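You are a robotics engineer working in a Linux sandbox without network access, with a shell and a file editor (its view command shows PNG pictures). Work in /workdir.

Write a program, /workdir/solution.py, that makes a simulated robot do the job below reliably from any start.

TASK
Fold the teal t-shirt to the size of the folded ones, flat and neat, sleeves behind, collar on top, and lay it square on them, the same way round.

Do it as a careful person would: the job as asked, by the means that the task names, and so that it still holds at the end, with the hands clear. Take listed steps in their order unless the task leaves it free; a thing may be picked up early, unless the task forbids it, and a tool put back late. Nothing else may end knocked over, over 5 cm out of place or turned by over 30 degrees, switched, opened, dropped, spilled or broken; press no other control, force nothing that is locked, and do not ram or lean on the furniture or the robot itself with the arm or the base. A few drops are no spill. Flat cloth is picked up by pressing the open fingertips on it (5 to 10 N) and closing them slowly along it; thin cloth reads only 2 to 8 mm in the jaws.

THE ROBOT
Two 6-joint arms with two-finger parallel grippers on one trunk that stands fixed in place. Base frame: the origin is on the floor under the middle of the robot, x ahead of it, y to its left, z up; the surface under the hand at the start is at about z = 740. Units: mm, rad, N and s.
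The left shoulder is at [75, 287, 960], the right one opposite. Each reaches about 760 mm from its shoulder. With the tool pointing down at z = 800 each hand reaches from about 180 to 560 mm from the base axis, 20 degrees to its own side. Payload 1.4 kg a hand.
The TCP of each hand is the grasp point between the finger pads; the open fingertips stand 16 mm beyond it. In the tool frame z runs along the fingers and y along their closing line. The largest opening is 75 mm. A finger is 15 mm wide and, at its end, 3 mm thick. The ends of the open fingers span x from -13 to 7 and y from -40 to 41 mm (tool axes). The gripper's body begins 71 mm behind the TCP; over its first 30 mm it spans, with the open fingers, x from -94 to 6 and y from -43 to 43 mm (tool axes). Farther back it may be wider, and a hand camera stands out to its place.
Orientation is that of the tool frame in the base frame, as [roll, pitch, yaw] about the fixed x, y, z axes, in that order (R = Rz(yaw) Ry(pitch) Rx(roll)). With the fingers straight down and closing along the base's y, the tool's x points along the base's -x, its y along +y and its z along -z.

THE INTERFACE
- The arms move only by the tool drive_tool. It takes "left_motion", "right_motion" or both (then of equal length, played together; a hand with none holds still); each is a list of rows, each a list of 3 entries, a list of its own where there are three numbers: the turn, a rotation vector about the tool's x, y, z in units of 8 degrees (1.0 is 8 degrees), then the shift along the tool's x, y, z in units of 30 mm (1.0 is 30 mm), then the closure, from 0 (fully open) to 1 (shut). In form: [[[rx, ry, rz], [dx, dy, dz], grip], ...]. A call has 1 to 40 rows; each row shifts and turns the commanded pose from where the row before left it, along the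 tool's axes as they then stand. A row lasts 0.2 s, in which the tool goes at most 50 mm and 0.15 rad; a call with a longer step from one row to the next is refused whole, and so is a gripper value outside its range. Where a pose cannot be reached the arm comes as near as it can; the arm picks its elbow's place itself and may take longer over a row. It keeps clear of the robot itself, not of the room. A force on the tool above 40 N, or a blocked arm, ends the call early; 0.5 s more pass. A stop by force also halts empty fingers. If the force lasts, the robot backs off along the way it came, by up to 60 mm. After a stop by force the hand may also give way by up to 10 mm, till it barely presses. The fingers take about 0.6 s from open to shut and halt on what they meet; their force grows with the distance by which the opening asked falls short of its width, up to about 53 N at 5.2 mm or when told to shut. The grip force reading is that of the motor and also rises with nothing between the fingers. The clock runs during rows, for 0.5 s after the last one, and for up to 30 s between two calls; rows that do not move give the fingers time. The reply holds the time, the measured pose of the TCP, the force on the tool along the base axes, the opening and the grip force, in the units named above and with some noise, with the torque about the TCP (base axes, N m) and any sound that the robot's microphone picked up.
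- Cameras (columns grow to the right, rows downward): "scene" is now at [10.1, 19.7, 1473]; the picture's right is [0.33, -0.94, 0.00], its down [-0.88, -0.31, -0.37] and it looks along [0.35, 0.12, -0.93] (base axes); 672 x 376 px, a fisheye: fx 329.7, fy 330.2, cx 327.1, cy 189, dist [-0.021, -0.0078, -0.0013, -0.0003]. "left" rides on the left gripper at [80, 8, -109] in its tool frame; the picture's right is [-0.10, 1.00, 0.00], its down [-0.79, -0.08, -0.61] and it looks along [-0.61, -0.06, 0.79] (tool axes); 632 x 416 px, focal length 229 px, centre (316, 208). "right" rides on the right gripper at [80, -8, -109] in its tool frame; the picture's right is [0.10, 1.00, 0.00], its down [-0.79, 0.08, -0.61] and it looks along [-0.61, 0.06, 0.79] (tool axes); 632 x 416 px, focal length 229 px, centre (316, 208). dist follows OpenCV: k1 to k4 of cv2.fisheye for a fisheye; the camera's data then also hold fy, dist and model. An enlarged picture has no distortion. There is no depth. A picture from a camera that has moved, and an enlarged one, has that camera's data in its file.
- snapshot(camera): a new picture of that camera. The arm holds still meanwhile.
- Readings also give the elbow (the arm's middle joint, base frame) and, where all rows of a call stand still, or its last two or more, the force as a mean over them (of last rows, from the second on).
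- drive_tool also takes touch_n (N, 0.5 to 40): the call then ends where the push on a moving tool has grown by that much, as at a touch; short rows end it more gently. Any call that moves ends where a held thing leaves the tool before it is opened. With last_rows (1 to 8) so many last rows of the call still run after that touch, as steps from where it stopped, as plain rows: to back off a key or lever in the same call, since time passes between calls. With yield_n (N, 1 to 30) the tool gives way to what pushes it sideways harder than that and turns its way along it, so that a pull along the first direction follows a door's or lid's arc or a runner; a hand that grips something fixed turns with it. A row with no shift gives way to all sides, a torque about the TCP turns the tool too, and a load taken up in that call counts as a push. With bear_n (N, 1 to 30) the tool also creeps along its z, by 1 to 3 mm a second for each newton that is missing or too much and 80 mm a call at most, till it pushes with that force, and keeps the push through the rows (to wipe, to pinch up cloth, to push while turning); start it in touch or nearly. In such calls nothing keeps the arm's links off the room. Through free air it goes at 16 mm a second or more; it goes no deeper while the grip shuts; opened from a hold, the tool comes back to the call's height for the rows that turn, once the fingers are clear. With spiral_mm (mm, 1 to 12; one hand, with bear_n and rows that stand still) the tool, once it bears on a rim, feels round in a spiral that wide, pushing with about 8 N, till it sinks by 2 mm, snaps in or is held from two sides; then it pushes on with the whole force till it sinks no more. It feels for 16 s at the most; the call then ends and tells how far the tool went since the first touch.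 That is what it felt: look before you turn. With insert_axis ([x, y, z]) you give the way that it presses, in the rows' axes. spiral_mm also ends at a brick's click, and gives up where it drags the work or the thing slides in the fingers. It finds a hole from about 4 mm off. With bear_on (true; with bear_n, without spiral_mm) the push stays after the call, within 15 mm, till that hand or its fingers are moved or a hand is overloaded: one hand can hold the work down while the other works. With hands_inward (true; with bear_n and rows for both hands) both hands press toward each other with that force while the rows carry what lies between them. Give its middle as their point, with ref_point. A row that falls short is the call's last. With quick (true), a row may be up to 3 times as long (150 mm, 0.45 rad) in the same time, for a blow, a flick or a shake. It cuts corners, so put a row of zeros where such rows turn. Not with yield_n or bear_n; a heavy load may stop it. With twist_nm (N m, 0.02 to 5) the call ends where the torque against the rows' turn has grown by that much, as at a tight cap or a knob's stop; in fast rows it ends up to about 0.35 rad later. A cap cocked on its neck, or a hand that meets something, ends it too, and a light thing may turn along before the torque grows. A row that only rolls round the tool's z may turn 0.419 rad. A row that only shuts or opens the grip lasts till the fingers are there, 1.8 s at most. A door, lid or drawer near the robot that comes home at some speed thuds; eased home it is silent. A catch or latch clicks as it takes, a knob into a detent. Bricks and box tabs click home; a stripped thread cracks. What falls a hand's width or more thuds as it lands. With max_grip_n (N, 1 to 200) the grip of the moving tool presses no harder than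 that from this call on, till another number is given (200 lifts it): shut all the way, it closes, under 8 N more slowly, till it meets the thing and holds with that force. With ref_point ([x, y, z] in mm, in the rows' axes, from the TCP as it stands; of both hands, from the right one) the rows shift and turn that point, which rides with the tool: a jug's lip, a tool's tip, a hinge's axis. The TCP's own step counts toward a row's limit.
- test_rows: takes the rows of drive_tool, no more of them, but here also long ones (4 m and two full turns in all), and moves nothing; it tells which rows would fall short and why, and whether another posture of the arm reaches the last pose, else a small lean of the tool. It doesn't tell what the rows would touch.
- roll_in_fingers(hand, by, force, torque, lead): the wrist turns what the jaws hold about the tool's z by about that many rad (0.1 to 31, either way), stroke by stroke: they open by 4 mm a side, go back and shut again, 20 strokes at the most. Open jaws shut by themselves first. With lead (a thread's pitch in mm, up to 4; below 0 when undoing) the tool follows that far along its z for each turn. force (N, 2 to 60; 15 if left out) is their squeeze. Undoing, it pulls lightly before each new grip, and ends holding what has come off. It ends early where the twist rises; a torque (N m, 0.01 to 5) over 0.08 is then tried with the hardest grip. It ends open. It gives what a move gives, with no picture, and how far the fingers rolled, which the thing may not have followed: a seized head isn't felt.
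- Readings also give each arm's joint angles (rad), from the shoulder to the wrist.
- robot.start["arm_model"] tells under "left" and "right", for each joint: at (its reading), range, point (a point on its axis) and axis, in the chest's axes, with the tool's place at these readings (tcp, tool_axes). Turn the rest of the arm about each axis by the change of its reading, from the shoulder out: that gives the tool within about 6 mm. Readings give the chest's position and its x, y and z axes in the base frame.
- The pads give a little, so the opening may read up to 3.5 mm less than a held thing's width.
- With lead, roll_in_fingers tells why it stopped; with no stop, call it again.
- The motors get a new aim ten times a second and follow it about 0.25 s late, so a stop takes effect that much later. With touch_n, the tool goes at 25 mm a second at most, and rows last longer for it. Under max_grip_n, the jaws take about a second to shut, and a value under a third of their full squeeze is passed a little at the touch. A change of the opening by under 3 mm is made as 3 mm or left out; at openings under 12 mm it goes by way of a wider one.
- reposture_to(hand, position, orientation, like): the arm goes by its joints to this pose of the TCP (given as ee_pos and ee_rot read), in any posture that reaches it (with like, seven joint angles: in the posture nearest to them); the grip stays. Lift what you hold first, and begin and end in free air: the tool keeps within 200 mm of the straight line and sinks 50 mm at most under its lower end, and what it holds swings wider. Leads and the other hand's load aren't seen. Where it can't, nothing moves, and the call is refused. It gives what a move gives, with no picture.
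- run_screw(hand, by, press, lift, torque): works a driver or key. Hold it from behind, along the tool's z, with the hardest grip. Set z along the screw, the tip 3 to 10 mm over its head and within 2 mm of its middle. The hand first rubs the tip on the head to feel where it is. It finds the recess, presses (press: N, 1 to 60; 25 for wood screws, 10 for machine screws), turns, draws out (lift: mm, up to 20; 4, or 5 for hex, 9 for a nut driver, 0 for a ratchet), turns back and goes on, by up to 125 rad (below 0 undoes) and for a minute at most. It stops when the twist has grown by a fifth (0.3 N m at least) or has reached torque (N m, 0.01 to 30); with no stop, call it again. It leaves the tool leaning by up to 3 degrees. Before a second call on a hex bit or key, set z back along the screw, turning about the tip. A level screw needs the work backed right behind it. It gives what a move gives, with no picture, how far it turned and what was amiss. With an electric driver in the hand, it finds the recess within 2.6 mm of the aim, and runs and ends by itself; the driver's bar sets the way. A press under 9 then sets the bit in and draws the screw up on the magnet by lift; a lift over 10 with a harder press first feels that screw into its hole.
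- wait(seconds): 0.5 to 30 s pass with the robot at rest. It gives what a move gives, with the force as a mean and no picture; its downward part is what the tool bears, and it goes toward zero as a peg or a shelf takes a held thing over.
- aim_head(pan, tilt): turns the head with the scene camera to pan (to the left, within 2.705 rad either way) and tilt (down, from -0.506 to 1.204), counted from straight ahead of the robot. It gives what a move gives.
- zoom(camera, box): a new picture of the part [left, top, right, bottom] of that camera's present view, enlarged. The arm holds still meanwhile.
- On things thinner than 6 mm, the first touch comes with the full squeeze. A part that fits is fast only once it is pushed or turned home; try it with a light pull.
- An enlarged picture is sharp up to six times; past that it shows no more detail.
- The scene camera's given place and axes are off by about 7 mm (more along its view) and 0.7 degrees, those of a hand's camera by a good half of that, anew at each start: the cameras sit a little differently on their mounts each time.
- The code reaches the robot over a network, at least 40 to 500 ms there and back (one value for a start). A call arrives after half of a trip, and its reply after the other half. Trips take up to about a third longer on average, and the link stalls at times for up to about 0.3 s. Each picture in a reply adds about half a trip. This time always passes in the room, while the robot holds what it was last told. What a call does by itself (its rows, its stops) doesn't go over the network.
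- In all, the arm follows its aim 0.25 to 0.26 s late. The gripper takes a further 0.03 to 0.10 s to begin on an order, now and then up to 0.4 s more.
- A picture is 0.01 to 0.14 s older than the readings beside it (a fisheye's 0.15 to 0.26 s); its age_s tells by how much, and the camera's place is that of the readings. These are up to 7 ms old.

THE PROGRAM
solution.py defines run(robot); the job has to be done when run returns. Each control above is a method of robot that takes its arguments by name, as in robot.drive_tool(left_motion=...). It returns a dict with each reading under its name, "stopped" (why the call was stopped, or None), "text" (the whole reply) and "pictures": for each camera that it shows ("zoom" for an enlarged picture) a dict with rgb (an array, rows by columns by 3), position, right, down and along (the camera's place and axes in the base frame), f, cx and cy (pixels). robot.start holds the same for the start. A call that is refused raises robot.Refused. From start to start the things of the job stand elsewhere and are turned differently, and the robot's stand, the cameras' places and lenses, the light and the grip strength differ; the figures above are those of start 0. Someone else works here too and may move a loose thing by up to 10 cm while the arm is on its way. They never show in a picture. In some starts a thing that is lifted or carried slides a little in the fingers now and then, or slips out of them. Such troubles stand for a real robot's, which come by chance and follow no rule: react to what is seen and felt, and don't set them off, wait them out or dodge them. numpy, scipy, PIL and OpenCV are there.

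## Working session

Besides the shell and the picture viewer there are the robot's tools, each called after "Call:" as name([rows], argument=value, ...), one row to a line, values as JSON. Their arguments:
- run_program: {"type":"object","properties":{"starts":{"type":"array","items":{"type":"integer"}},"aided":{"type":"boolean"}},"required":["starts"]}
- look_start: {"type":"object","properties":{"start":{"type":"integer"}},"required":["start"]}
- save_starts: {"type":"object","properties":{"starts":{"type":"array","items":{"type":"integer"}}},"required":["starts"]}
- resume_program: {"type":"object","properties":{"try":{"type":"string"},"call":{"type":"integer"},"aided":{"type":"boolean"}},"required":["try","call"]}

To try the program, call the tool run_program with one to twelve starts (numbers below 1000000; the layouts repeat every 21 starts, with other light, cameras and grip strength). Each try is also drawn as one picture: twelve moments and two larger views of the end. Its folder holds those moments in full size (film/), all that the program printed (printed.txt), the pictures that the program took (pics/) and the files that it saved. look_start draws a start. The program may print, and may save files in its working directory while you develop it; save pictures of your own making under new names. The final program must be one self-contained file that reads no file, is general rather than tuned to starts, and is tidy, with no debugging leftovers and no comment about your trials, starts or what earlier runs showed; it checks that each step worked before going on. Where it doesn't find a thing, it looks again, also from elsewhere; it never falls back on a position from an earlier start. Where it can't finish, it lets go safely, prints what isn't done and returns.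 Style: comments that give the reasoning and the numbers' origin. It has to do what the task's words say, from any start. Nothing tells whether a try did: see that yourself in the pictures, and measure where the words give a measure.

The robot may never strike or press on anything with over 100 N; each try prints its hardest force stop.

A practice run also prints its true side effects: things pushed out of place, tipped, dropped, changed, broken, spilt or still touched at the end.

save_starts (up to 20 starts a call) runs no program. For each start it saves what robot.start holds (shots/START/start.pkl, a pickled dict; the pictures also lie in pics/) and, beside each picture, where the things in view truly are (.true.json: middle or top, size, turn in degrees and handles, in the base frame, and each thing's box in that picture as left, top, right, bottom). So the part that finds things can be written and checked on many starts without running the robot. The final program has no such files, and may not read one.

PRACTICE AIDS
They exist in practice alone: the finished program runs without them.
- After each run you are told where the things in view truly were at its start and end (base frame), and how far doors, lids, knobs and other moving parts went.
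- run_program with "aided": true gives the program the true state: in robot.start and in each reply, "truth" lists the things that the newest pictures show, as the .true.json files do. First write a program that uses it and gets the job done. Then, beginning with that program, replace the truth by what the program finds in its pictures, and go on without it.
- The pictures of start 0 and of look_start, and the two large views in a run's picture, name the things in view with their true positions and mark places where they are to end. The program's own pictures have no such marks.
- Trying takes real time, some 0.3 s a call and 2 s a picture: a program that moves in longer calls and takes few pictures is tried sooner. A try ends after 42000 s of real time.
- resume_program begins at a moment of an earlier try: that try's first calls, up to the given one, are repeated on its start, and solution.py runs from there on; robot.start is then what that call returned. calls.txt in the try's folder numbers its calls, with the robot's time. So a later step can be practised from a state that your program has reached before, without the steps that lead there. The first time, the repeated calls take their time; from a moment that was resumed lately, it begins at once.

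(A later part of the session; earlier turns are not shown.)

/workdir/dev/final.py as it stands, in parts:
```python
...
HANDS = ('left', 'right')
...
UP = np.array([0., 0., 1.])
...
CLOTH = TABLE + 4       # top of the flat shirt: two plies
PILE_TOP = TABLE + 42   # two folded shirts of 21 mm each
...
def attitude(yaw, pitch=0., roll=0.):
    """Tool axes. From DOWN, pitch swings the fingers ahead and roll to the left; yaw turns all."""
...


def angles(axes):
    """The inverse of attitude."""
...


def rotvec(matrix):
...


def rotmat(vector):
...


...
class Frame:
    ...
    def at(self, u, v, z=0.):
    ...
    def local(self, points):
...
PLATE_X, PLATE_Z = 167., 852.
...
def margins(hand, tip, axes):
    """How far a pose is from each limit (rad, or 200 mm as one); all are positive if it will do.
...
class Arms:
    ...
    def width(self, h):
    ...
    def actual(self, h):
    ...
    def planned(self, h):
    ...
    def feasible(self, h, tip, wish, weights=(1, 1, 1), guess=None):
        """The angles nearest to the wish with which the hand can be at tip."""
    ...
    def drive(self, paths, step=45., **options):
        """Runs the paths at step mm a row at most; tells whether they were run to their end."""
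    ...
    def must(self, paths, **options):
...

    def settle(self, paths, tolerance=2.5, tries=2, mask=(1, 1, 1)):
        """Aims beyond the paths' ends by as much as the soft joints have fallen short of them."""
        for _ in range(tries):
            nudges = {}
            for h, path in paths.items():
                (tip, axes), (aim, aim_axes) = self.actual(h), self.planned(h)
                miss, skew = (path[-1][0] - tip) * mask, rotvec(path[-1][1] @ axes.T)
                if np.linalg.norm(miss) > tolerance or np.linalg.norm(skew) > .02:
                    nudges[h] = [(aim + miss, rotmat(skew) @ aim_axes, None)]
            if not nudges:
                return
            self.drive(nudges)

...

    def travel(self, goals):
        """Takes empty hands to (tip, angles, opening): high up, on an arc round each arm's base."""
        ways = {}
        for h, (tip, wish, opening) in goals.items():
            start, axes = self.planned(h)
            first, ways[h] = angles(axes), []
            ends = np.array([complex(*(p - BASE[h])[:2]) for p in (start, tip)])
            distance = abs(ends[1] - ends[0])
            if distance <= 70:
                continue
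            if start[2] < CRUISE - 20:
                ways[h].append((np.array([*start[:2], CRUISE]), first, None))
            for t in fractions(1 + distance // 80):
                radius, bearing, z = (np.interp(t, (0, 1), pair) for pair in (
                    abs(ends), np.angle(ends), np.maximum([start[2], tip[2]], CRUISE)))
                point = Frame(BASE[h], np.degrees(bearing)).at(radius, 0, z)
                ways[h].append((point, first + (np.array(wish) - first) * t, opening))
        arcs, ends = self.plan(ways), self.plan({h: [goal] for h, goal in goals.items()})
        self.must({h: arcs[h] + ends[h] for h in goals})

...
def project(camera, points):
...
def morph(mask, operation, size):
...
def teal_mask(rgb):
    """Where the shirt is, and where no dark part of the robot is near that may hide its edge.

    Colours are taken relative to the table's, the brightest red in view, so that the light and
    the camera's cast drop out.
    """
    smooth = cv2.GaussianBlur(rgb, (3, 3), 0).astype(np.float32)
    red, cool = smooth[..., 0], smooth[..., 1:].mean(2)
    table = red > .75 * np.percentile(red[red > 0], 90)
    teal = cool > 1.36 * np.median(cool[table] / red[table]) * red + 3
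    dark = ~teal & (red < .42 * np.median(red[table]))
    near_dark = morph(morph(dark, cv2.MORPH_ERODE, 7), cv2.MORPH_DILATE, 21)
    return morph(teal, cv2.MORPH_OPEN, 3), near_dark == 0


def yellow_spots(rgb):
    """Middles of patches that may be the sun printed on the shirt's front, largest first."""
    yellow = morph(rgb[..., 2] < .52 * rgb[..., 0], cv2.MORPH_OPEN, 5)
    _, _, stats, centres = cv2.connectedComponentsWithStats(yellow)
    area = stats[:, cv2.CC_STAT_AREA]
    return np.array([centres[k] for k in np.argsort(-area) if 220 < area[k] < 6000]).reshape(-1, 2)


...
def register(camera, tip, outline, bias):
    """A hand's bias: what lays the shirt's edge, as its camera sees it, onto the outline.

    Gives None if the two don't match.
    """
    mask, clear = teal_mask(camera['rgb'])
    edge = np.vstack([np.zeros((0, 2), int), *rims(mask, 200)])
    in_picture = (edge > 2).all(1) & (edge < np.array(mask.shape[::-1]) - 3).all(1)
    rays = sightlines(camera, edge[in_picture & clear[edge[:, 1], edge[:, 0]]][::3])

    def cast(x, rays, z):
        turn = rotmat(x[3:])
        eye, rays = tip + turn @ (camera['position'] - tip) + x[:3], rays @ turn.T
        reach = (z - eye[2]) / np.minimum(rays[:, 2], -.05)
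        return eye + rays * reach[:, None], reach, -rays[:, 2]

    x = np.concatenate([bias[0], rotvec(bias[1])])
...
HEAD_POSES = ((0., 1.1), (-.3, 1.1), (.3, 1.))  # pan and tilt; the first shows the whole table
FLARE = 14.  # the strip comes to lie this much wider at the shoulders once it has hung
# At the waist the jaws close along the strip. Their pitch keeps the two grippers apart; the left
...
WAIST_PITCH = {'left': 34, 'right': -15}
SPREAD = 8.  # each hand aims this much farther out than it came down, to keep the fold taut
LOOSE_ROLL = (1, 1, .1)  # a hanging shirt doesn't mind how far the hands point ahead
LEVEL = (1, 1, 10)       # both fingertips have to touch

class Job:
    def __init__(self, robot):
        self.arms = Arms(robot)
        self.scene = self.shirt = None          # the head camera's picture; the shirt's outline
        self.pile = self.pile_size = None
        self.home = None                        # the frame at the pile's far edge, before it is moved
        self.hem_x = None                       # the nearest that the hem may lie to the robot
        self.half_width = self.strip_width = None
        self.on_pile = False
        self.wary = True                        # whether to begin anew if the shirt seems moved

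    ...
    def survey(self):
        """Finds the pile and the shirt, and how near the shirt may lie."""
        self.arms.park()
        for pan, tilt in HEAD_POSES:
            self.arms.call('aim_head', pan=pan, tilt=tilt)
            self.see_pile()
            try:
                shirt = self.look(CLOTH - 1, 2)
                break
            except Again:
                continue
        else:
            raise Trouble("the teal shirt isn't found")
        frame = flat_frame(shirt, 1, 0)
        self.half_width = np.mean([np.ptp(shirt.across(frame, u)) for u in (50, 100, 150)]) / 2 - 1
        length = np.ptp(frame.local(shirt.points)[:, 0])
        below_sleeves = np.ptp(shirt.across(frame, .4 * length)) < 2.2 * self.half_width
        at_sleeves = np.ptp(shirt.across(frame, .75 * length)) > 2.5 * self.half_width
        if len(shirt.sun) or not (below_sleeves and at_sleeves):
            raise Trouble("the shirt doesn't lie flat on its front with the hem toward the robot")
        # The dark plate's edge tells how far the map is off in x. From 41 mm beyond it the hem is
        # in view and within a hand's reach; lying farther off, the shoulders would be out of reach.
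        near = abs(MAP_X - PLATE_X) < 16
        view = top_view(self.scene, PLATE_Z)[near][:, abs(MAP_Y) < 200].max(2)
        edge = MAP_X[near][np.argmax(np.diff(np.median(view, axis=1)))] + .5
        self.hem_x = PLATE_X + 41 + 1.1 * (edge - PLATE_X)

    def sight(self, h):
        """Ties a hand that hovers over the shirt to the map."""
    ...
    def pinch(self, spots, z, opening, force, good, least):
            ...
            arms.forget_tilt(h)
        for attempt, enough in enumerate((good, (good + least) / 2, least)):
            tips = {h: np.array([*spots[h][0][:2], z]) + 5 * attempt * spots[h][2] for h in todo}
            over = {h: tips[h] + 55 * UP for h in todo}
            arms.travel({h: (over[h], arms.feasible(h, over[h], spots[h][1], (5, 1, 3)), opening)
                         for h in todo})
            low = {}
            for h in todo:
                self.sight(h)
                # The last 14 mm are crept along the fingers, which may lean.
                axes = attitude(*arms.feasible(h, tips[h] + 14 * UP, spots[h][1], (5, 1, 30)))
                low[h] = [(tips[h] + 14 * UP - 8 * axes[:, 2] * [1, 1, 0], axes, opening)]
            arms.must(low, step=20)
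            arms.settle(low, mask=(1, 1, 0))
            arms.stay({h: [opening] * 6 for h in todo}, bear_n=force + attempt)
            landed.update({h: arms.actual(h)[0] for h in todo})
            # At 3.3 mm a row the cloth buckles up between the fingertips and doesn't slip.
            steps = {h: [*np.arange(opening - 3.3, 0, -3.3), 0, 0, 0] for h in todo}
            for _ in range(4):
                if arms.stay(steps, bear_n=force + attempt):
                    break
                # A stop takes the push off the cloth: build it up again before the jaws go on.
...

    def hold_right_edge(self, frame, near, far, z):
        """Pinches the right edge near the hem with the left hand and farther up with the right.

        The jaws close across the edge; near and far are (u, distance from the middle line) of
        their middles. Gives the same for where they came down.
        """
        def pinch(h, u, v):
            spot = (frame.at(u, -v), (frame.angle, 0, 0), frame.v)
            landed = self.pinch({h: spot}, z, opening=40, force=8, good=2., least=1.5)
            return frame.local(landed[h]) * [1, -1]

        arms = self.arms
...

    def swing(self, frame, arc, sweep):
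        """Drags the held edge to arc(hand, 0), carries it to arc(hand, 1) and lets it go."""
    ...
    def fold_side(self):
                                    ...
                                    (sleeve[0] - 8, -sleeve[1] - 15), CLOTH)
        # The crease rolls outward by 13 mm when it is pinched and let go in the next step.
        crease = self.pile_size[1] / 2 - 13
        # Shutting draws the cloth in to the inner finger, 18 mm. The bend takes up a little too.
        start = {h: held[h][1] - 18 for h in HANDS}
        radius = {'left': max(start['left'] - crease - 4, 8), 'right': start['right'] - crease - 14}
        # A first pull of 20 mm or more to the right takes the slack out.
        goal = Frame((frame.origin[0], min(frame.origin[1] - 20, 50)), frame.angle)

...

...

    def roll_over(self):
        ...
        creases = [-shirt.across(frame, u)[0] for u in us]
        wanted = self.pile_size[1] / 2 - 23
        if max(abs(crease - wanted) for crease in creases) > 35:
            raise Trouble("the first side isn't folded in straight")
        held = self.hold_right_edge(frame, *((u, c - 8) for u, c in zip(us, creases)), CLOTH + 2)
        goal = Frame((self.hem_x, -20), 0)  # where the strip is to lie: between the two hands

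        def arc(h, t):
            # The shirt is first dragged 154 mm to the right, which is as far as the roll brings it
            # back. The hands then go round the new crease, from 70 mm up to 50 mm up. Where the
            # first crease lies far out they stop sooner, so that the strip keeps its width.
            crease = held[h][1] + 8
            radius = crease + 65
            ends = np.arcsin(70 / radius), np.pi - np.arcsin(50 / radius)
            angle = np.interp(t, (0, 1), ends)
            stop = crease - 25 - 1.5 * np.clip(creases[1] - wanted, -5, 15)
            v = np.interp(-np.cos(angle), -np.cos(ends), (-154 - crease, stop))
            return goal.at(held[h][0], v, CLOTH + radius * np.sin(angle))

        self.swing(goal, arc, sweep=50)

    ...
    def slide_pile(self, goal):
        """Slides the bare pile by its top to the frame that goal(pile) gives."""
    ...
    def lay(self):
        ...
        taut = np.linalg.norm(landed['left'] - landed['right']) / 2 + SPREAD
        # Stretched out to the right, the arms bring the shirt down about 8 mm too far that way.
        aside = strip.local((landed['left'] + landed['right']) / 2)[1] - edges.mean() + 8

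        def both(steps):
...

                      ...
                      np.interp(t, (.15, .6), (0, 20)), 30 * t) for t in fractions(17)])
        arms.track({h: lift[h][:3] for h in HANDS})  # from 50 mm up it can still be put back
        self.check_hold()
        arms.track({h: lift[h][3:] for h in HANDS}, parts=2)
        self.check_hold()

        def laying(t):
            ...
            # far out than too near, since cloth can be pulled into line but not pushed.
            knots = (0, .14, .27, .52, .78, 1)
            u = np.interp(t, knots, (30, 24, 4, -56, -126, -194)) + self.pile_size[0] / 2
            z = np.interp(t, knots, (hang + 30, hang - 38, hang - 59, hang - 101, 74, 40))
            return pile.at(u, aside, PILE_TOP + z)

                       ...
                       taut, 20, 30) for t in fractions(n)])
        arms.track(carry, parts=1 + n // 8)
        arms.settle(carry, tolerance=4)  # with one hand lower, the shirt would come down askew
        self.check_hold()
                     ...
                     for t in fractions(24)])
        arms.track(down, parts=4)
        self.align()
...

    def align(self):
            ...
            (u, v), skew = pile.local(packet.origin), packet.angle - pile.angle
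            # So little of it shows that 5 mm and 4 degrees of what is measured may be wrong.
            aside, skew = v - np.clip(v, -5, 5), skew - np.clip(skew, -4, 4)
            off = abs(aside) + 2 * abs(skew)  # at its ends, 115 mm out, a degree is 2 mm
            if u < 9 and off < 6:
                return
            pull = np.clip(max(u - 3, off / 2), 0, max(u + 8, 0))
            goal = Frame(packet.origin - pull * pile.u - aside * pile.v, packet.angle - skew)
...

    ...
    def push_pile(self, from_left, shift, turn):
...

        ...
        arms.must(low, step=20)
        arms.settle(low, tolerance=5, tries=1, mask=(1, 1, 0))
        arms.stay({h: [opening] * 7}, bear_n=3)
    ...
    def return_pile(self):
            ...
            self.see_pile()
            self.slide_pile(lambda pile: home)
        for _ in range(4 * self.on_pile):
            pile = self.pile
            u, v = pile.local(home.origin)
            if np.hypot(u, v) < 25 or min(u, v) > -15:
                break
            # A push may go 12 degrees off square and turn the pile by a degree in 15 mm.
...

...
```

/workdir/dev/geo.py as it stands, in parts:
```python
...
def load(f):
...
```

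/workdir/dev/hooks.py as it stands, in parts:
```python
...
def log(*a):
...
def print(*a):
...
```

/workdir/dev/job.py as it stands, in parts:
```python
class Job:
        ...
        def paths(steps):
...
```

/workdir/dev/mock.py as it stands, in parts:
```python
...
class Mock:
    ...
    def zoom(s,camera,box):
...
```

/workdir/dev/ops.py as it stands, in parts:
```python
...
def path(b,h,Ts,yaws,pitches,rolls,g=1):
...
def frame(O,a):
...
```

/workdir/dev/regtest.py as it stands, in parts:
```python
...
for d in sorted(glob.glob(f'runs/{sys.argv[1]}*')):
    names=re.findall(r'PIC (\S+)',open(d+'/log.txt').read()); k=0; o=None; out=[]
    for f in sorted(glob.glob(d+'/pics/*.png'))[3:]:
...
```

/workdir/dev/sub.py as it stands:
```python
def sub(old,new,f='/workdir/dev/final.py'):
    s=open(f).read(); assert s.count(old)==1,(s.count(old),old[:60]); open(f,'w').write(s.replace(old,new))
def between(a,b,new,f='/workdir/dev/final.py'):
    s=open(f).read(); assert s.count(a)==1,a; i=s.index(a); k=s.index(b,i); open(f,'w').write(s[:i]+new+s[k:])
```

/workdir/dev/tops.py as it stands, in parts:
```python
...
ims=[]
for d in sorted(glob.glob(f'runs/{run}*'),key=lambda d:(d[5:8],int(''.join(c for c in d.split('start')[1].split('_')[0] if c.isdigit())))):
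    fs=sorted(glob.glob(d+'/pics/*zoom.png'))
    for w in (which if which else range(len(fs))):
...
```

View /workdir/pics/sheet.png

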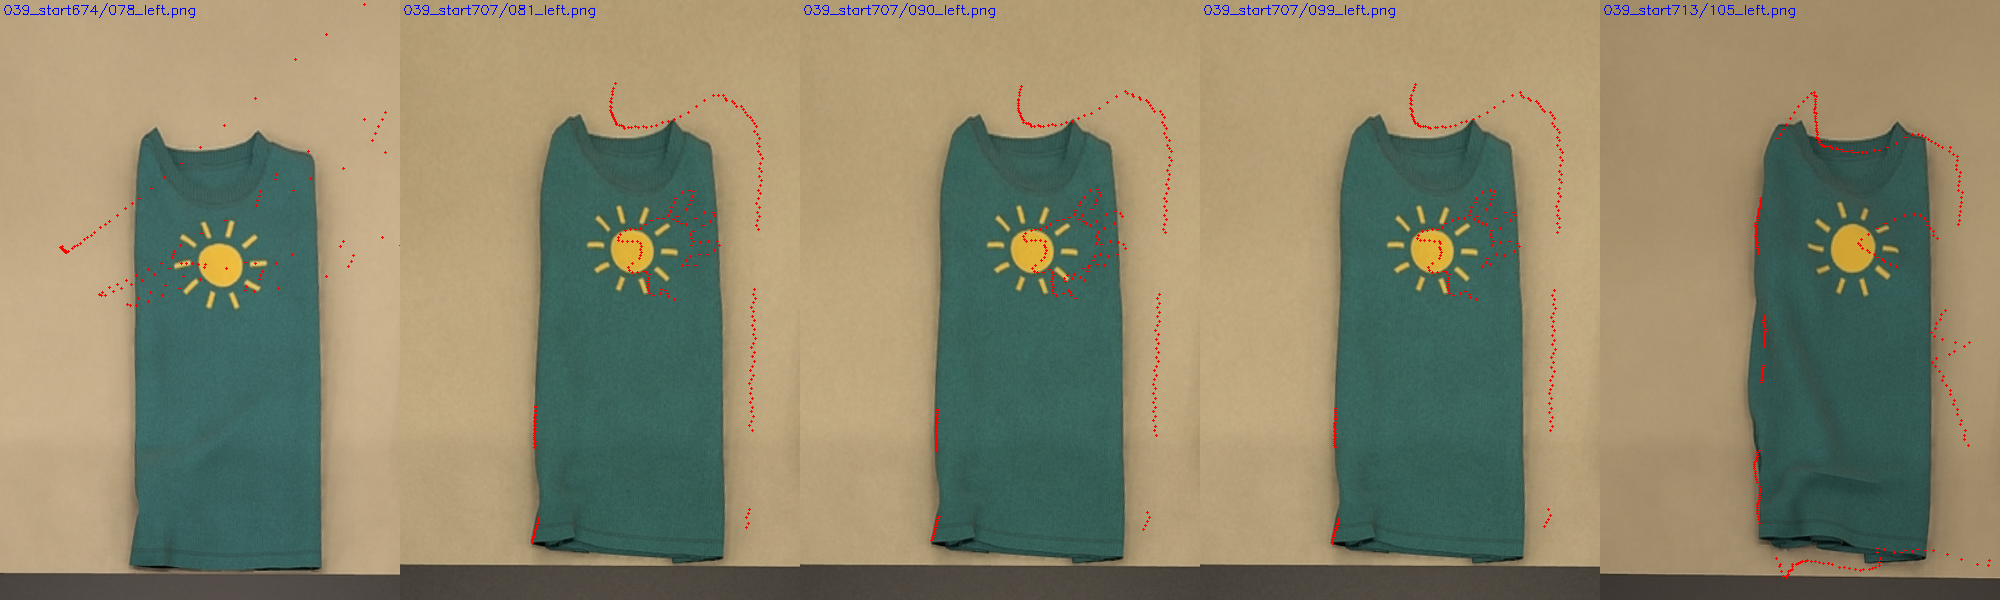

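```bash
cd /workdir; cp dev/final.py dev/final_039.py; python3 - <<'EOF'
import sys; sys.path.insert(0,'dev')
from sub import *
sub('''    dark = ~teal & (red < .42 * np.median(red[table]))
    near_dark = morph(morph(dark, cv2.MORPH_ERODE, 7), cv2.MORPH_DILATE, 21)
    return morph(teal, cv2.MORPH_OPEN, 3), near_dark == 0
''','''    dark = morph(~teal & (red < .42 * np.median(red[table])), cv2.MORPH_OPEN, 5)
    # The shadow along a thick edge is as dark as the robot, but nowhere as wide.
    patches = cv2.connectedComponents(dark)[1]
    robot = np.isin(patches, patches[morph(dark, cv2.MORPH_ERODE, 25) > 0])
    return morph(teal, cv2.MORPH_OPEN, 3), morph(robot, cv2.MORPH_DILATE, 15) == 0


def yellow_mask(rgb):
    return rgb[..., 2] < .52 * rgb[..., 0]
''')
sub("    yellow = morph(rgb[..., 2] < .52 * rgb[..., 0], cv2.MORPH_OPEN, 5)\n","    yellow = morph(yellow_mask(rgb), cv2.MORPH_OPEN, 5)\n")
sub('''    mask, clear = teal_mask(camera['rgb'])
    edge =''','''    mask, clear = teal_mask(camera['rgb'])
    # Seen from low down, the sun's rays may touch the edge. Their border isn't the shirt's.
    clear &= morph(morph(yellow_mask(camera['rgb']), cv2.MORPH_OPEN, 2), cv2.MORPH_DILATE, 13) == 0
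    edge =''')
EOF
sed -i 's/>.9:/>.55:/' dev/regtest.py; python3 dev/regtest.py 039
```

```text
039_start672 l0.17/169 l0.27/175 r0.18/170 l0.17/183 r0.18/158 l0.43/321 r0.22/171
039_start674 l0.15/149 r0.15/182 l0.14/174 r0.11/164 l0.34/270 l0.28/275 r0.17/189
039_start676 l0.16/212 r0.15/180 l0.15/191 r0.15/162 l0.37/306 r0.15/177
039_start679 l0.20/274 r0.19/156 r0.42/183 l0.17/294 r0.14/163 l0.32/305 r0.16/230
039_start685 l0.18/139 r0.14/177 l0.13/165 r0.12/160 l0.35/294 r0.13/180
039_start687 l0.14/221 r0.20/185 l0.16/230 r0.21/156 l0.41/324 r0.13/179
039_start694 l0.17/150 r0.14/179 l0.14/172 r0.12/160 l0.47/308 r0.10/198
runs/039_start696/pics/085_left.png [ 6.   9.4 -2.9] [4.9 0.9 0.5]
039_start696 l0.17/230 r0.15/178 l0.12/192 r0.15/154 l0.59/343 r0.10/139
039_start701 l0.15/244 r0.22/185 l0.14/280 r0.20/158 l0.54/308 r0.17/233
runs/039_start703/pics/087_left.png [-9.   3.7  7.4] [ 0.5 -4.1  3.2]
runs/039_start703/pics/098_left.png [27.1 30.  12.9] [-0.9  0.4 -2.6]
039_start703 l0.14/268 r0.17/181 l0.11/273 r0.26/163 l0.62/326 r0.33/264 l0.80/298
039_start707 l0.33/154 r0.13/173 l0.14/170 r0.11/159 l0.32/342 l0.30/347 l0.30/339 r0.15/235
runs/039_start713/pics/105_left.png [-3.8 17.9  7.8] [-0.4  0.4  0.3]
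039_start713 l0.13/257 r0.15/180 l0.12/275 r0.12/158 l0.42/337 r0.12/201 l1.24/341FAIL
```

View /workdir/pics/sheet.png

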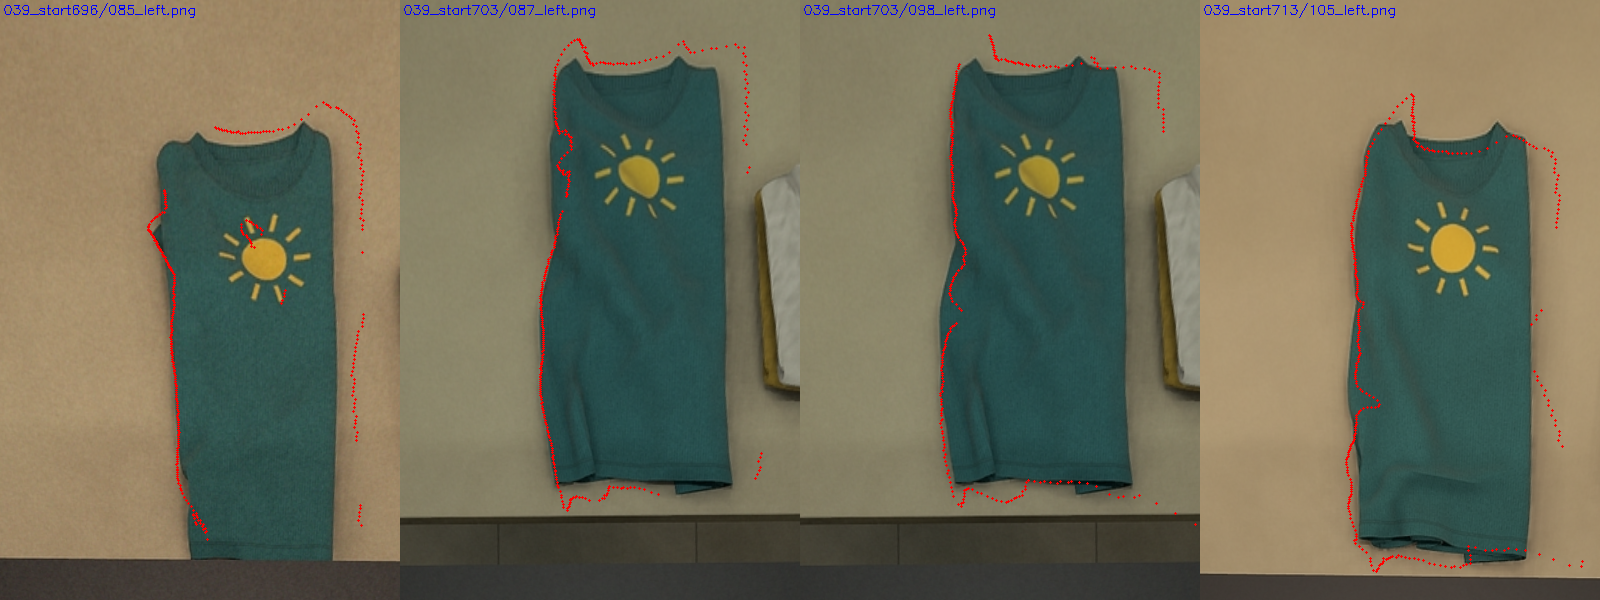

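```bash
cd /workdir; awk '/  pile /{n++} n>=2' runs/039_start685/log.txt | awk '/PIC faults/{exit} 1' | cut -c1-170; ls runs/039_start685/pics | grep png | tail -14 | tr '\n' ' '; python3 dev/sheet.py 480 4 '039_start685/pics/08[3-9]_zoom' '039_start685/pics/09*_zoom' '039_start685/pics/1[01]*zoom'
```

```text
  pile [ 270.  -230.9    0. ] 1.0 [211.1 186.8]
PIC see_strip
  strip [618.2 -33.6   0. ] 0.2 v [-90.  94.] [-88.  87.] [-84.  87.] [-86.  85.] [-86.  84.] sun [[-126.7   -3.5]]
[52 t=121] travel | r 291,-233,826 a1,-2,-1 e-9,-2,4 F-0,-1,1 w75.0
[53 t=122] slide | r 292,-233,798 a1,-2,-1 e-8,-2,4 F-0,1,1 w75.0
[54 t=124] slide* | r 295,-233,782 a1,-1,-1 e0,0,0 F0,1,1 w75.0
[55 t=126] slide* | r 368,-241,774 a0,-3,-1 e0,0,0 F-4,0,7 w75.0
[56 t=128] slide | r 382,-241,811 a0,1,0 e14,-0,-9 F1,1,-1 w75.0
[57 t=131] travel | r 285,-623,869 a-30,3,1 e15,-3,-11 F-3,4,-0 w75.0
  pile [ 323.  -238.2    0. ] 4.2 [227.9 186.4]
[59 t=134] travel | r 330,-238,817 a6,2,0 e7,0,-5 F-0,1,1 w75.0
[60 t=135] slide | r 334,-238,789 a5,2,0 e11,1,-5 F-0,-0,1 w75.0
[61 t=137] slide* | r 336,-238,776 a5,3,0 e0,0,0 F-0,0,5 w75.0
[62 t=139] slide* | r 360,-239,775 a3,-2,-0 e0,0,0 F-4,-1,7 w75.0
[63 t=140] slide | r 373,-239,812 a3,1,-0 e12,1,-8 F0,1,-2 w75.0
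[64 t=143] travel | r 281,-623,869 a-30,2,1 e11,-3,-11 F-3,3,-0 w75.0
  pile [ 346.  -240.1    0. ] 5.2 [228.3 186.8]
  pile [ 344.7 -238.8    0. ] 3.7 [225.8 187.3]
PIC see_strip
  strip [618.2 -33.8   0. ] 0.2 v [-89.  94.] [-88.  87.] [-85.  86.] [-86.  85.] [-86.  84.] sun [[-126.6   -3.5]]
[68 t=150] travel | l 386,23,801 a-90,34,1 e3,-2,-1 F-2,1,1 w67.9 | r 388,-91,800 a-89,-15,2 e4,-1,-2 F0,1,1 w67.9
   reg [-23.2   7.9   1.1] [2.5 0.4 3.8]
   reg [-13.   -1.3   1.9] [-0.6 -0.5  2. ]
[71 t=151] pinch | l 385,28,759 a-89,34,0 e2,-1,-2 F-3,0,0 w67.9 | r 392,-92,759 a-89,-14,2 e8,-0,-2 F-0,0,1 w67.9
[72 t=152] settle | r 390,-91,759 a-90,-16,2 e15,1,-2 F-0,0,0 w67.9
[73 t=153] settle | l 388,28,760 a-90,34,1 e8,-5,-1 F0,-2,0 w67.9 | r 383,-92,758 a-90,-15,-0 e14,1,-3 F1,1,-1 w67.9
[74 t=155] pinch* | l 386,16,752 a-91,35,1 e0,0,0 F-3,3,10 w67.9 | r 383,-87,749 a-90,-16,-1 e0,0,0 F-2,-1,7 w67.9
[75 t=162] pinch* | l 390,1,751 a-91,38,2 e0,0,0 F-0,2,12 w5.6 | r 389,-76,748 a-90,-18,1 e0,0,0 F-1,-3,11 w6.2
[75 t=162] PINCH | l 390,1,747 a-91,38,2 e0,0,0 F-0,2,12 w5.6
[75 t=162] PINCH | r 389,-76,747 a-90,-18,1 e0,0,0 F-1,-3,11 w6.2
[76 t=163] lay | l 382,17,783 a-90,33,4 e-8,4,-13 F3,-2,-2 w5.6 | r 383,-91,787 a-90,-14,3 e-7,-3,-10 F2,2,-1 w6.2
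[77 t=165] lay | l 389,22,908 a-89,49,14 e-5,3,-17 F3,-2,-0 w5.6 | r 388,-98,906 a-90,-30,15 e-5,-4,-15 F2,1,-0 w6.2
[78 t=167] lay | l 391,11,1030 a-90,51,27 e-1,-8,-15 F0,-0,-2 w5.6 | r 393,-87,1032 a-89,-32,28 e0,7,-11 F1,-0,-3 w6.2
PIC on_hold
[80 t=169] lay | l 416,-41,1023 a-90,50,27 e-6,-4,-19 F-2,2,-1 w5.6 | r 425,-159,1030 a-89,-32,28 e1,2,-10 F-3,1,-2 w6.2
[81 t=171] lay | l 453,-107,1027 a-89,51,29 e-2,-5,-20 F-4,3,-2 w5.6 | r 458,-219,1029 a-88,-31,28 e1,2,-9 F-3,1,-2 w6.2
[82 t=173] lay | l 485,-169,1026 a-88,51,29 e1,-6,-21 F-5,4,-2 w5.6 | r 490,-280,1030 a-86,-31,27 e1,3,-6 F-3,2,-2 w6.2
[83 t=174] settle | l 480,-161,1015 a-87,52,28 e-2,-1,-33 F4,-4,0 w5.6 | r 487,-282,1027 a-86,-35,28 e-3,3,-6 F-0,2,1 w6.2
[84 t=175] settle | l 485,-167,1027 a-86,54,30 e1,-2,-34 F5,-4,0 w5.6 | r 490,-282,1027 a-86,-36,30 e-4,3,-8 F-0,1,-0 w6.2
PIC on_hold
[86 t=177] lay | l 455,-165,943 a-88,49,27 e-5,1,-32 F5,-5,-1 w5.6 | r 463,-284,946 a-86,-33,26 e-6,2,-4 F3,-0,-0 w6.2
[87 t=179] lay | l 401,-168,903 a-88,49,22 e-3,3,-29 F3,-3,-0 w5.6 | r 408,-288,904 a-87,-33,21 e-4,-0,0 F1,-1,-1 w6.2
[88 t=180] lay | l 335,-174,865 a-87,50,14 e-2,3,-25 F2,-3,-1 w5.6 | r 341,-293,865 a-87,-33,13 e-4,-1,4 F2,-1,-1 w6.2
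[89 t=182] lay | l 256,-177,824 a-87,50,9 e-4,4,-23 F2,-4,-2 w5.6 | r 262,-297,825 a-87,-33,8 e-7,-1,7 F3,-0,-2 w6.2
PIC align
  HELD [-4.8  7.1] -1.7
[91 t=184] release | l 249,-177,820 a-87,50,8 e-6,5,-22 F2,-2,-0 w27.9 | r 255,-299,818 a-87,-33,8 e-9,-3,6 F-0,1,0 w28.2
[92 t=186] release | l 254,-146,906 a-85,52,9 e1,-4,-16 F-0,-1,-2 w27.9 | r 263,-338,895 a-87,-32,9 e-3,-2,3 F-0,-0,-2 w28.2
[93 t=191] travel | l 283,443,895 a0,-1,3 e-7,3,15 F0,0,-0 w27.9 | r 261,-617,898 a-31,-1,-3 e-9,3,18 F3,-3,1 w28.2
075_scene.png 083_scene.png 084_scene.png 085_zoom.png 087_left.png 088_right.png 099_zoom.png 106_zoom.png 112_zoom.png 117_zoom.png 118_zoom.png 127_zoom.png 128_zoom.png 138_zoom.png 6 (1920, 960)
```

View /workdir/pics/sheet.png

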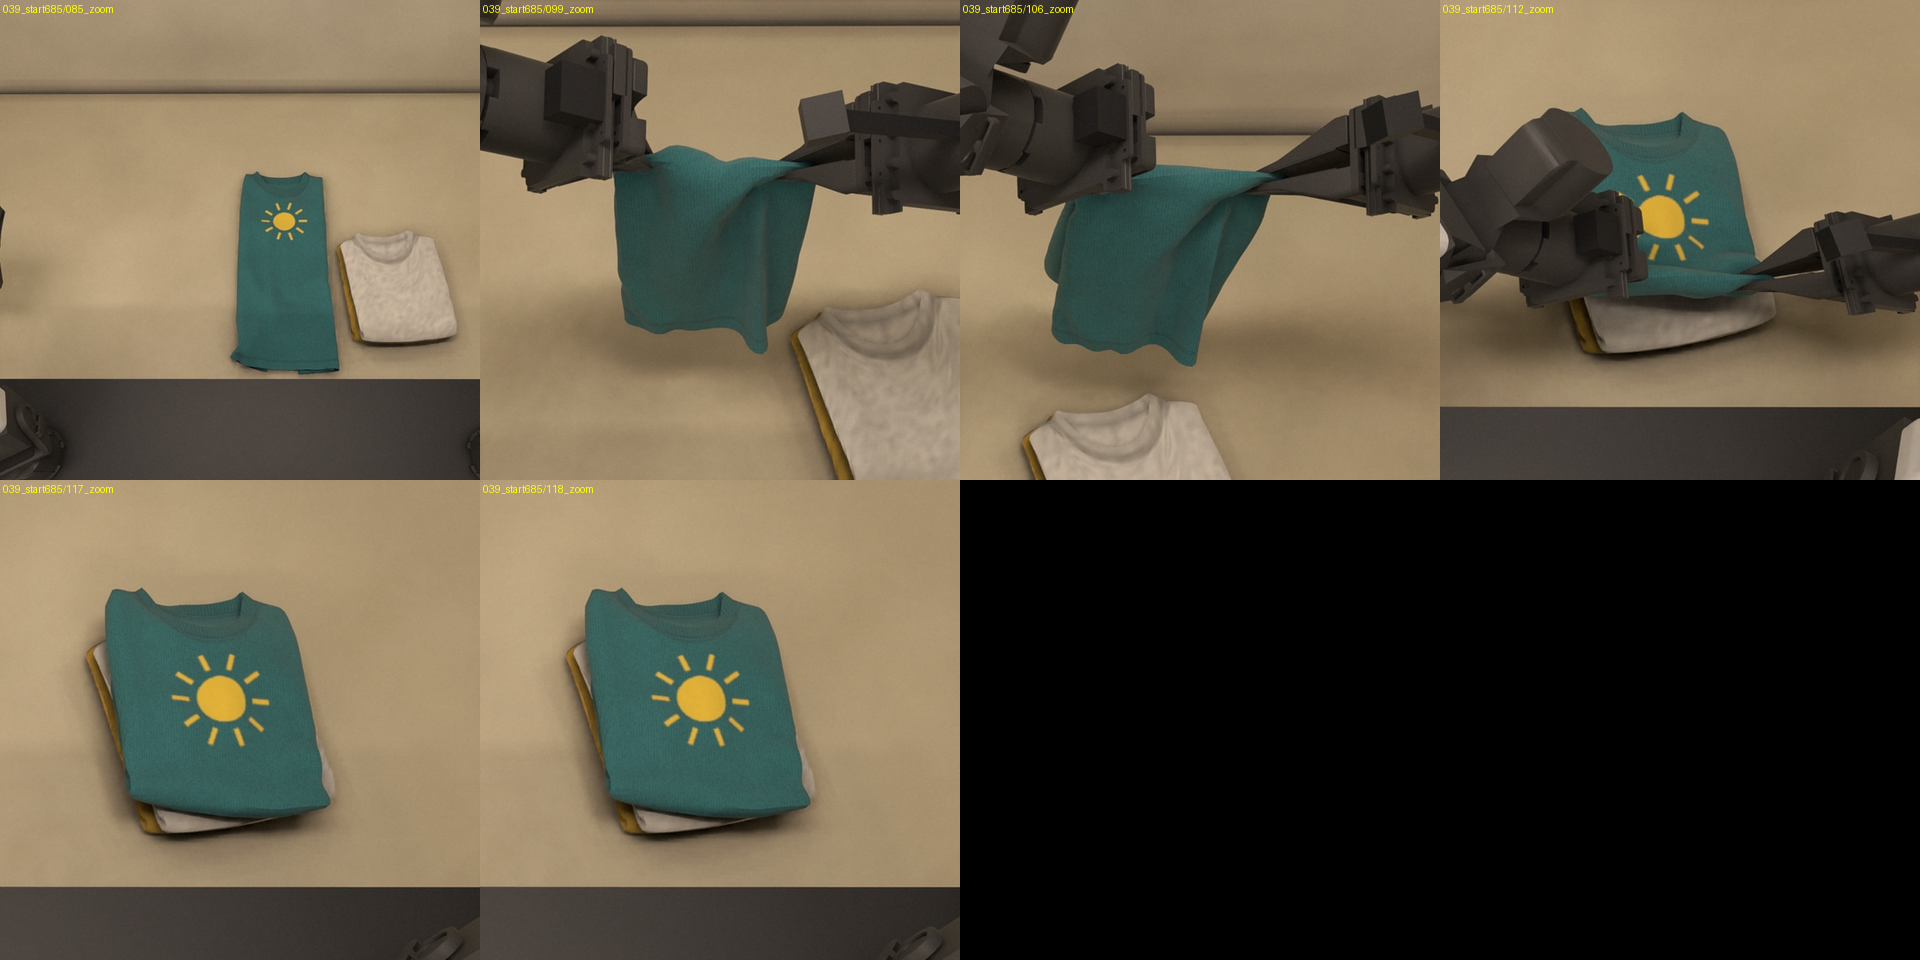

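```bash
cd /workdir; cat > dev/over.py <<'EOF'
import sys,glob,os,re; sys.path.insert(0,'dev')
from geo import load,project
import numpy as np, cv2
# over.py run cols scale tags z : views in the pile's frame (as last seen) with its outline
run,cols,sc=sys.argv[1],int(sys.argv[2]),float(sys.argv[3]); tags=sys.argv[4].split(','); zs=[float(z) for z in sys.argv[5].split(',')]
ims=[]
for d in sorted(glob.glob(f'runs/{run}*'),key=lambda d:(d[5:8],int(d.split('start')[1]))):
    fs=sorted(glob.glob(d+'/pics/*zoom.png')); txt=open(d+'/log.txt').read(); names=re.findall(r'PIC (\S+)',txt)
    m=re.findall(r'  pile \[ *(\S+) +(\S+) +\S+ *\] (\S+)',txt.split('PIC align')[0])
    if not m: continue
    x,y,a=map(float,m[-1]); a=np.radians(a); U=np.array([np.cos(a),np.sin(a),0]); V=np.array([-U[1],U[0],0])
    for t,z in zip(tags,zs*9):
        t,_,i=t.partition(':'); ks=[k for k,n in enumerate(names) if n==t and k<len(fs)]
        if not ks: continue
        for w in (ks if i=='*' else [ks[int(i or -1)]]):
            c=load(fs[w]); u,v=np.meshgrid(np.arange(165,-165,-1/sc),np.arange(145,-145,-1/sc),indexing='ij')
            uv=project(c,np.array([x,y,z])+u[...,None]*U+v[...,None]*V).astype(np.float32)
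            im=cv2.remap(c['rgb'],uv[...,0],uv[...,1],cv2.INTER_LINEAR); im=np.ascontiguousarray((255*(im/255.)**.8).astype(np.uint8))
            cv2.rectangle(im,(int((145-94.5)*sc),int((165-114.5)*sc)),(int((145+94.5)*sc),int((165+114.5)*sc)),(255,0,0),1)
            cv2.putText(im,d[5:].replace('start','')+' '+t,(3,14),0,.45,(0,0,255),1); ims.append(im)
while len(ims)%cols: ims.append(ims[0]*0)
S=np.vstack([np.hstack(ims[i:i+cols]) for i in range(0,len(ims),cols)]); cv2.imwrite('pics/sheet.png',S[...,::-1]); print(S.shape)
EOF
python3 dev/over.py 039 6 0.9 align:0,faults 773,797
```

```text
(891, 1566, 3)
```

View /workdir/pics/sheet.png

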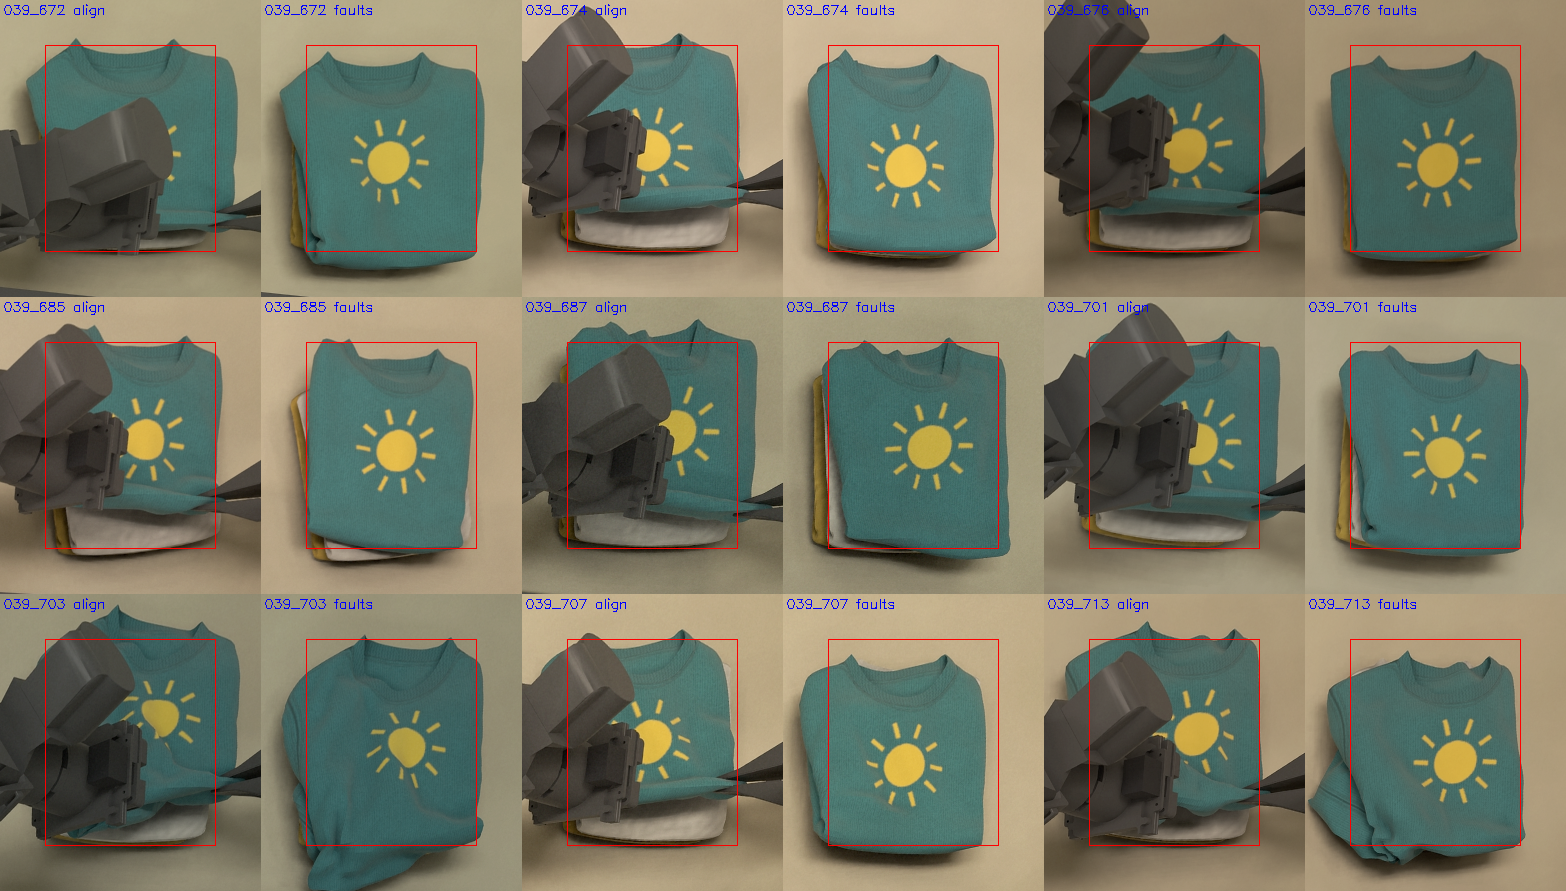

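```bash
cd /workdir; python3 - <<'EOF'
import sys; sys.path.insert(0,'dev')
from sub import *
# reach-aware nudges
between("    def settle(self, paths,","    def travel(self",'''    def unstretched(self, h, tip, axes, opening, weights):
        """The same pose, unless it is out of reach: then with the hand pointing farther out."""
        shift, turn = self.bias[h]
        if margins(h, tip - shift, turn.T @ axes)[0] < -.01:
            axes = attitude(*self.feasible(h, tip, angles(axes), weights))
        return tip, axes, opening

    def settle(self, paths, weights=(1, 1, 1), tolerance=2.5, tries=2, mask=(1, 1, 1)):
        """Aims beyond the paths' ends by as much as the soft joints have fallen short of them."""
        for _ in range(tries):
            nudges = {}
            for h, path in paths.items():
                (tip, axes), (aim, aim_axes) = self.actual(h), self.planned(h)
                miss, skew = (path[-1][0] - tip) * mask, rotvec(path[-1][1] @ axes.T)
                if np.linalg.norm(miss) > tolerance or np.linalg.norm(skew) > .02:
                    nudges[h] = [self.unstretched(h, aim + miss, rotmat(skew) @ aim_axes, None, weights)]
            if not nudges:
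                return
            self.drive(nudges)

    def track(self, paths, weights, parts=1):
        """Runs the paths in parts, aiming each higher by the sag that it begins with.

        Most of the sag is the arm's weight and lasts. What the hand lags sideways is mostly
        friction, which turns with the motion, so only half of that is made up for.
        """
        ends = np.linspace(0, len(paths['left']), parts + 1).astype(int)
        old = None
        for first, last in zip(ends, ends[1:]):
            new = {h: np.clip(self.planned(h)[0] - self.actual(h)[0], -45, 45) * [.5, .5, 1]
                   for h in paths}
            old = old or new
            self.must({h: [self.unstretched(h, tip + old[h] + (new[h] - old[h]) * min(1, k / 3),
                                            axes, opening, weights)
                           for k, (tip, axes, opening) in enumerate(path[first:last], 1)]
                       for h, path in paths.items()})
            old = new

''')
sub("arms.track({h: lift[h][:3] for h in HANDS})  # from 50 mm up it can still be put back","arms.track({h: lift[h][:3] for h in HANDS}, LOOSE_ROLL)  # 50 mm up, it can still be put back")
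sub("arms.track({h: lift[h][3:] for h in HANDS}, parts=2)","arms.track({h: lift[h][3:] for h in HANDS}, LOOSE_ROLL, parts=2)")
sub("arms.track(carry, parts=1 + n // 8)","arms.track(carry, LOOSE_ROLL, parts=1 + n // 8)")
sub("arms.settle(carry, tolerance=4)  # with one hand lower, the shirt would come down askew","arms.settle(carry, LOOSE_ROLL, tolerance=4)  # with one hand lower, it would come down askew")
sub("arms.track(down, parts=4)","arms.track(down, LOOSE_ROLL, parts=4)")
sub("arms.settle(low, mask=(1, 1, 0))","arms.settle(low, LEVEL, mask=(1, 1, 0))")
sub("arms.feasible(h, tips[h] + 14 * UP, spots[h][1], (5, 1, 30))","arms.feasible(h, tips[h] + 14 * UP, spots[h][1], LEVEL)")
sub("LEVEL = (1, 1, 10)       # both fingertips have to touch","LEVEL = (5, 1, 30)       # both fingertips have to touch")
sub("arms.settle(low, tolerance=5, tries=1, mask=(1, 1, 0))","arms.settle(low, (10, 1, 3), tolerance=5, tries=1, mask=(1, 1, 0))")
sub('''                self.sight(h)
''','''                if not attempt:  # after a try the cloth no longer matches its outline
                    self.sight(h)
''')
# first fold
sub('''        # The crease rolls outward by 13 mm when it is pinched and let go in the next step.
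        crease = self.pile_size[1] / 2 - 13
        # Shutting draws the cloth in to the inner finger, 18 mm. The bend takes up a little too.
        start = {h: held[h][1] - 18 for h in HANDS}
        radius = {'left': max(start['left'] - crease - 4, 8), 'right': start['right'] - crease - 14}
''','''        # This crease rolls outward later: 13 mm when it is pinched and let go, 7 when it hangs.
        crease = self.pile_size[1] / 2 - 20
        # Shutting draws the cloth in to the inner finger, 18 mm. The bend takes up a little too,
        # unless the jaws at the open hem have only the upper ply, which the lower one trails.
        start = {h: held[h][1] - 18 for h in HANDS}
        bend = {'left': 8 if self.arms.width('left') > 2.8 else 0, 'right': 14}
        radius = {h: max(start[h] - crease - bend[h], 8) for h in HANDS}
''')
sub("wanted = self.pile_size[1] / 2 - 23","wanted = self.pile_size[1] / 2 - 28  # where the first crease's outer edge comes to lie")
between("            # The shirt is first dragged 154 mm","        self.swing(goal, arc, sweep=50)",'''            # The shirt is first dragged 154 mm to the right, which is as far as the roll brings it
            # back. Where the first crease lies far out the hands stop sooner, so that the strip
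            # keeps its width. They run the last quarter low: the first side, which hangs from
            # them, then trails on the cloth and is drawn under flat instead of bunching up.
            crease = held[h][1] + 8
            stop = crease - 25 - 1.5 * np.clip(creases[1] - wanted, -5, 15)
            z = np.interp(t, (0, .1, .25, .4, .55, .75, .85, 1), (70, 98, 120, 125, 108, 60, 47, 47))
            return goal.at(held[h][0], np.interp(t, (0, 1), (-154 - crease, stop)), CLOTH + z)

''')
sub("def hold_right_edge(self, frame, near, far, z):","def hold_right_edge(self, frame, near, far, z, roll=0):")
sub("spot = (frame.at(u, -v), (frame.angle, 0, 0), frame.v)","spot = (frame.at(u, -v), (frame.angle, 0, roll), frame.v)")
sub("for u, c in zip(us, creases)), CLOTH + 2)","for u, c in zip(us, creases)), CLOTH + 2, ROLL)")
sub("SPREAD = 8. ","ROLL = 0\nSPREAD = 10. ")
sub('''        # Stretched out to the right, the arms bring the shirt down about 8 mm too far that way.
        aside = strip.local((landed['left'] + landed['right']) / 2)[1] - edges.mean() + 8
''','''        aside = strip.local((landed['left'] + landed['right']) / 2)[1] - edges.mean()
''')
sub('''            knots = (0, .14, .27, .52, .78, 1)
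            u = np.interp(t, knots, (30, 24, 4, -56, -126, -194)) + self.pile_size[0] / 2
''','''            # The left shoulder spreads as it hangs, so the far end is aimed a little to the right.
            knots = (0, .14, .27, .52, .78, 1)
            u = np.interp(t, knots, (30, 24, 4, -56, -122, -178)) + self.pile_size[0] / 2
''')
sub("return pile.at(u, aside, PILE_TOP + z)","return pile.at(u, aside + np.interp(t, (.3, 1), (-4, 6)), PILE_TOP + z)")
sub('''            # So little of it shows that 5 mm and 4 degrees of what is measured may be wrong.
            aside, skew = v - np.clip(v, -5, 5), skew - np.clip(skew, -4, 4)''','''            # So little of it shows that 3 mm and 5 degrees of what is measured may be wrong.
            aside, skew = v - np.clip(v, -3, 3), skew - np.clip(skew, -5, 5)''')
sub("if u < 9 and off < 6:","if u < 7 and off < 5:")
sub("pull = np.clip(max(u - 3, off / 2), 0, max(u + 8, 0))","pull = np.clip(max(u - 2, off / 2), 0, max(u + 6, 0))")
sub("FLARE = 14.","FLARE = 22.")
# return
sub("        self.hem_x = None                       # the nearest that the hem may lie to the robot\n","        self.plate_x = None                     # the plate's edge on the map\n        self.hem_x = None                       # the nearest that the hem may lie to the robot\n")
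sub("        self.hem_x = PLATE_X + 41 + 1.1 * (edge - PLATE_X)\n","        self.plate_x = PLATE_X + 1.1 * (edge - PLATE_X)\n        self.hem_x = self.plate_x + 41\n")
sub('''            self.slide_pile(lambda pile: home)
''','''            self.slide_pile(lambda pile: home)
        # The shirt may stand out at the near end and must not touch the robot. So a pile that lay
        # close to the plate is left up to 25 mm farther out.
        clear = self.plate_x + self.pile_size[0] / 2 + 35
        goal = home.origin + [np.clip(clear - home.origin[0], 0, 25), 0, 0]
''')
sub('''            u, v = pile.local(home.origin)
            if np.hypot(u, v) < 25 or min(u, v) > -15:
''','''            u, v = pile.local(goal)
            if np.linalg.norm(pile.origin - home.origin) < 28 or min(u, v) > -12:
''')
EOF
sed -i '$d' dev/hooks.py; echo "ROLL = (0., 4.)[START // 21 % 2]; log('ROLL', ROLL)" >> dev/hooks.py
cat dev/final.py dev/hooks.py > solution.py; python3 dev/mock.py runs/038_start691 2>&1 | tail -5
```

```text
Folded to [235. 212.] mm on a pile of [228. 188.] mm; near, right, far and left edge stand out by [ 9.  7. -2. 17.] mm.
Done.
calls 105 clock 187.70000000000002 /tmp/mock/900_start691/log.txt
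```

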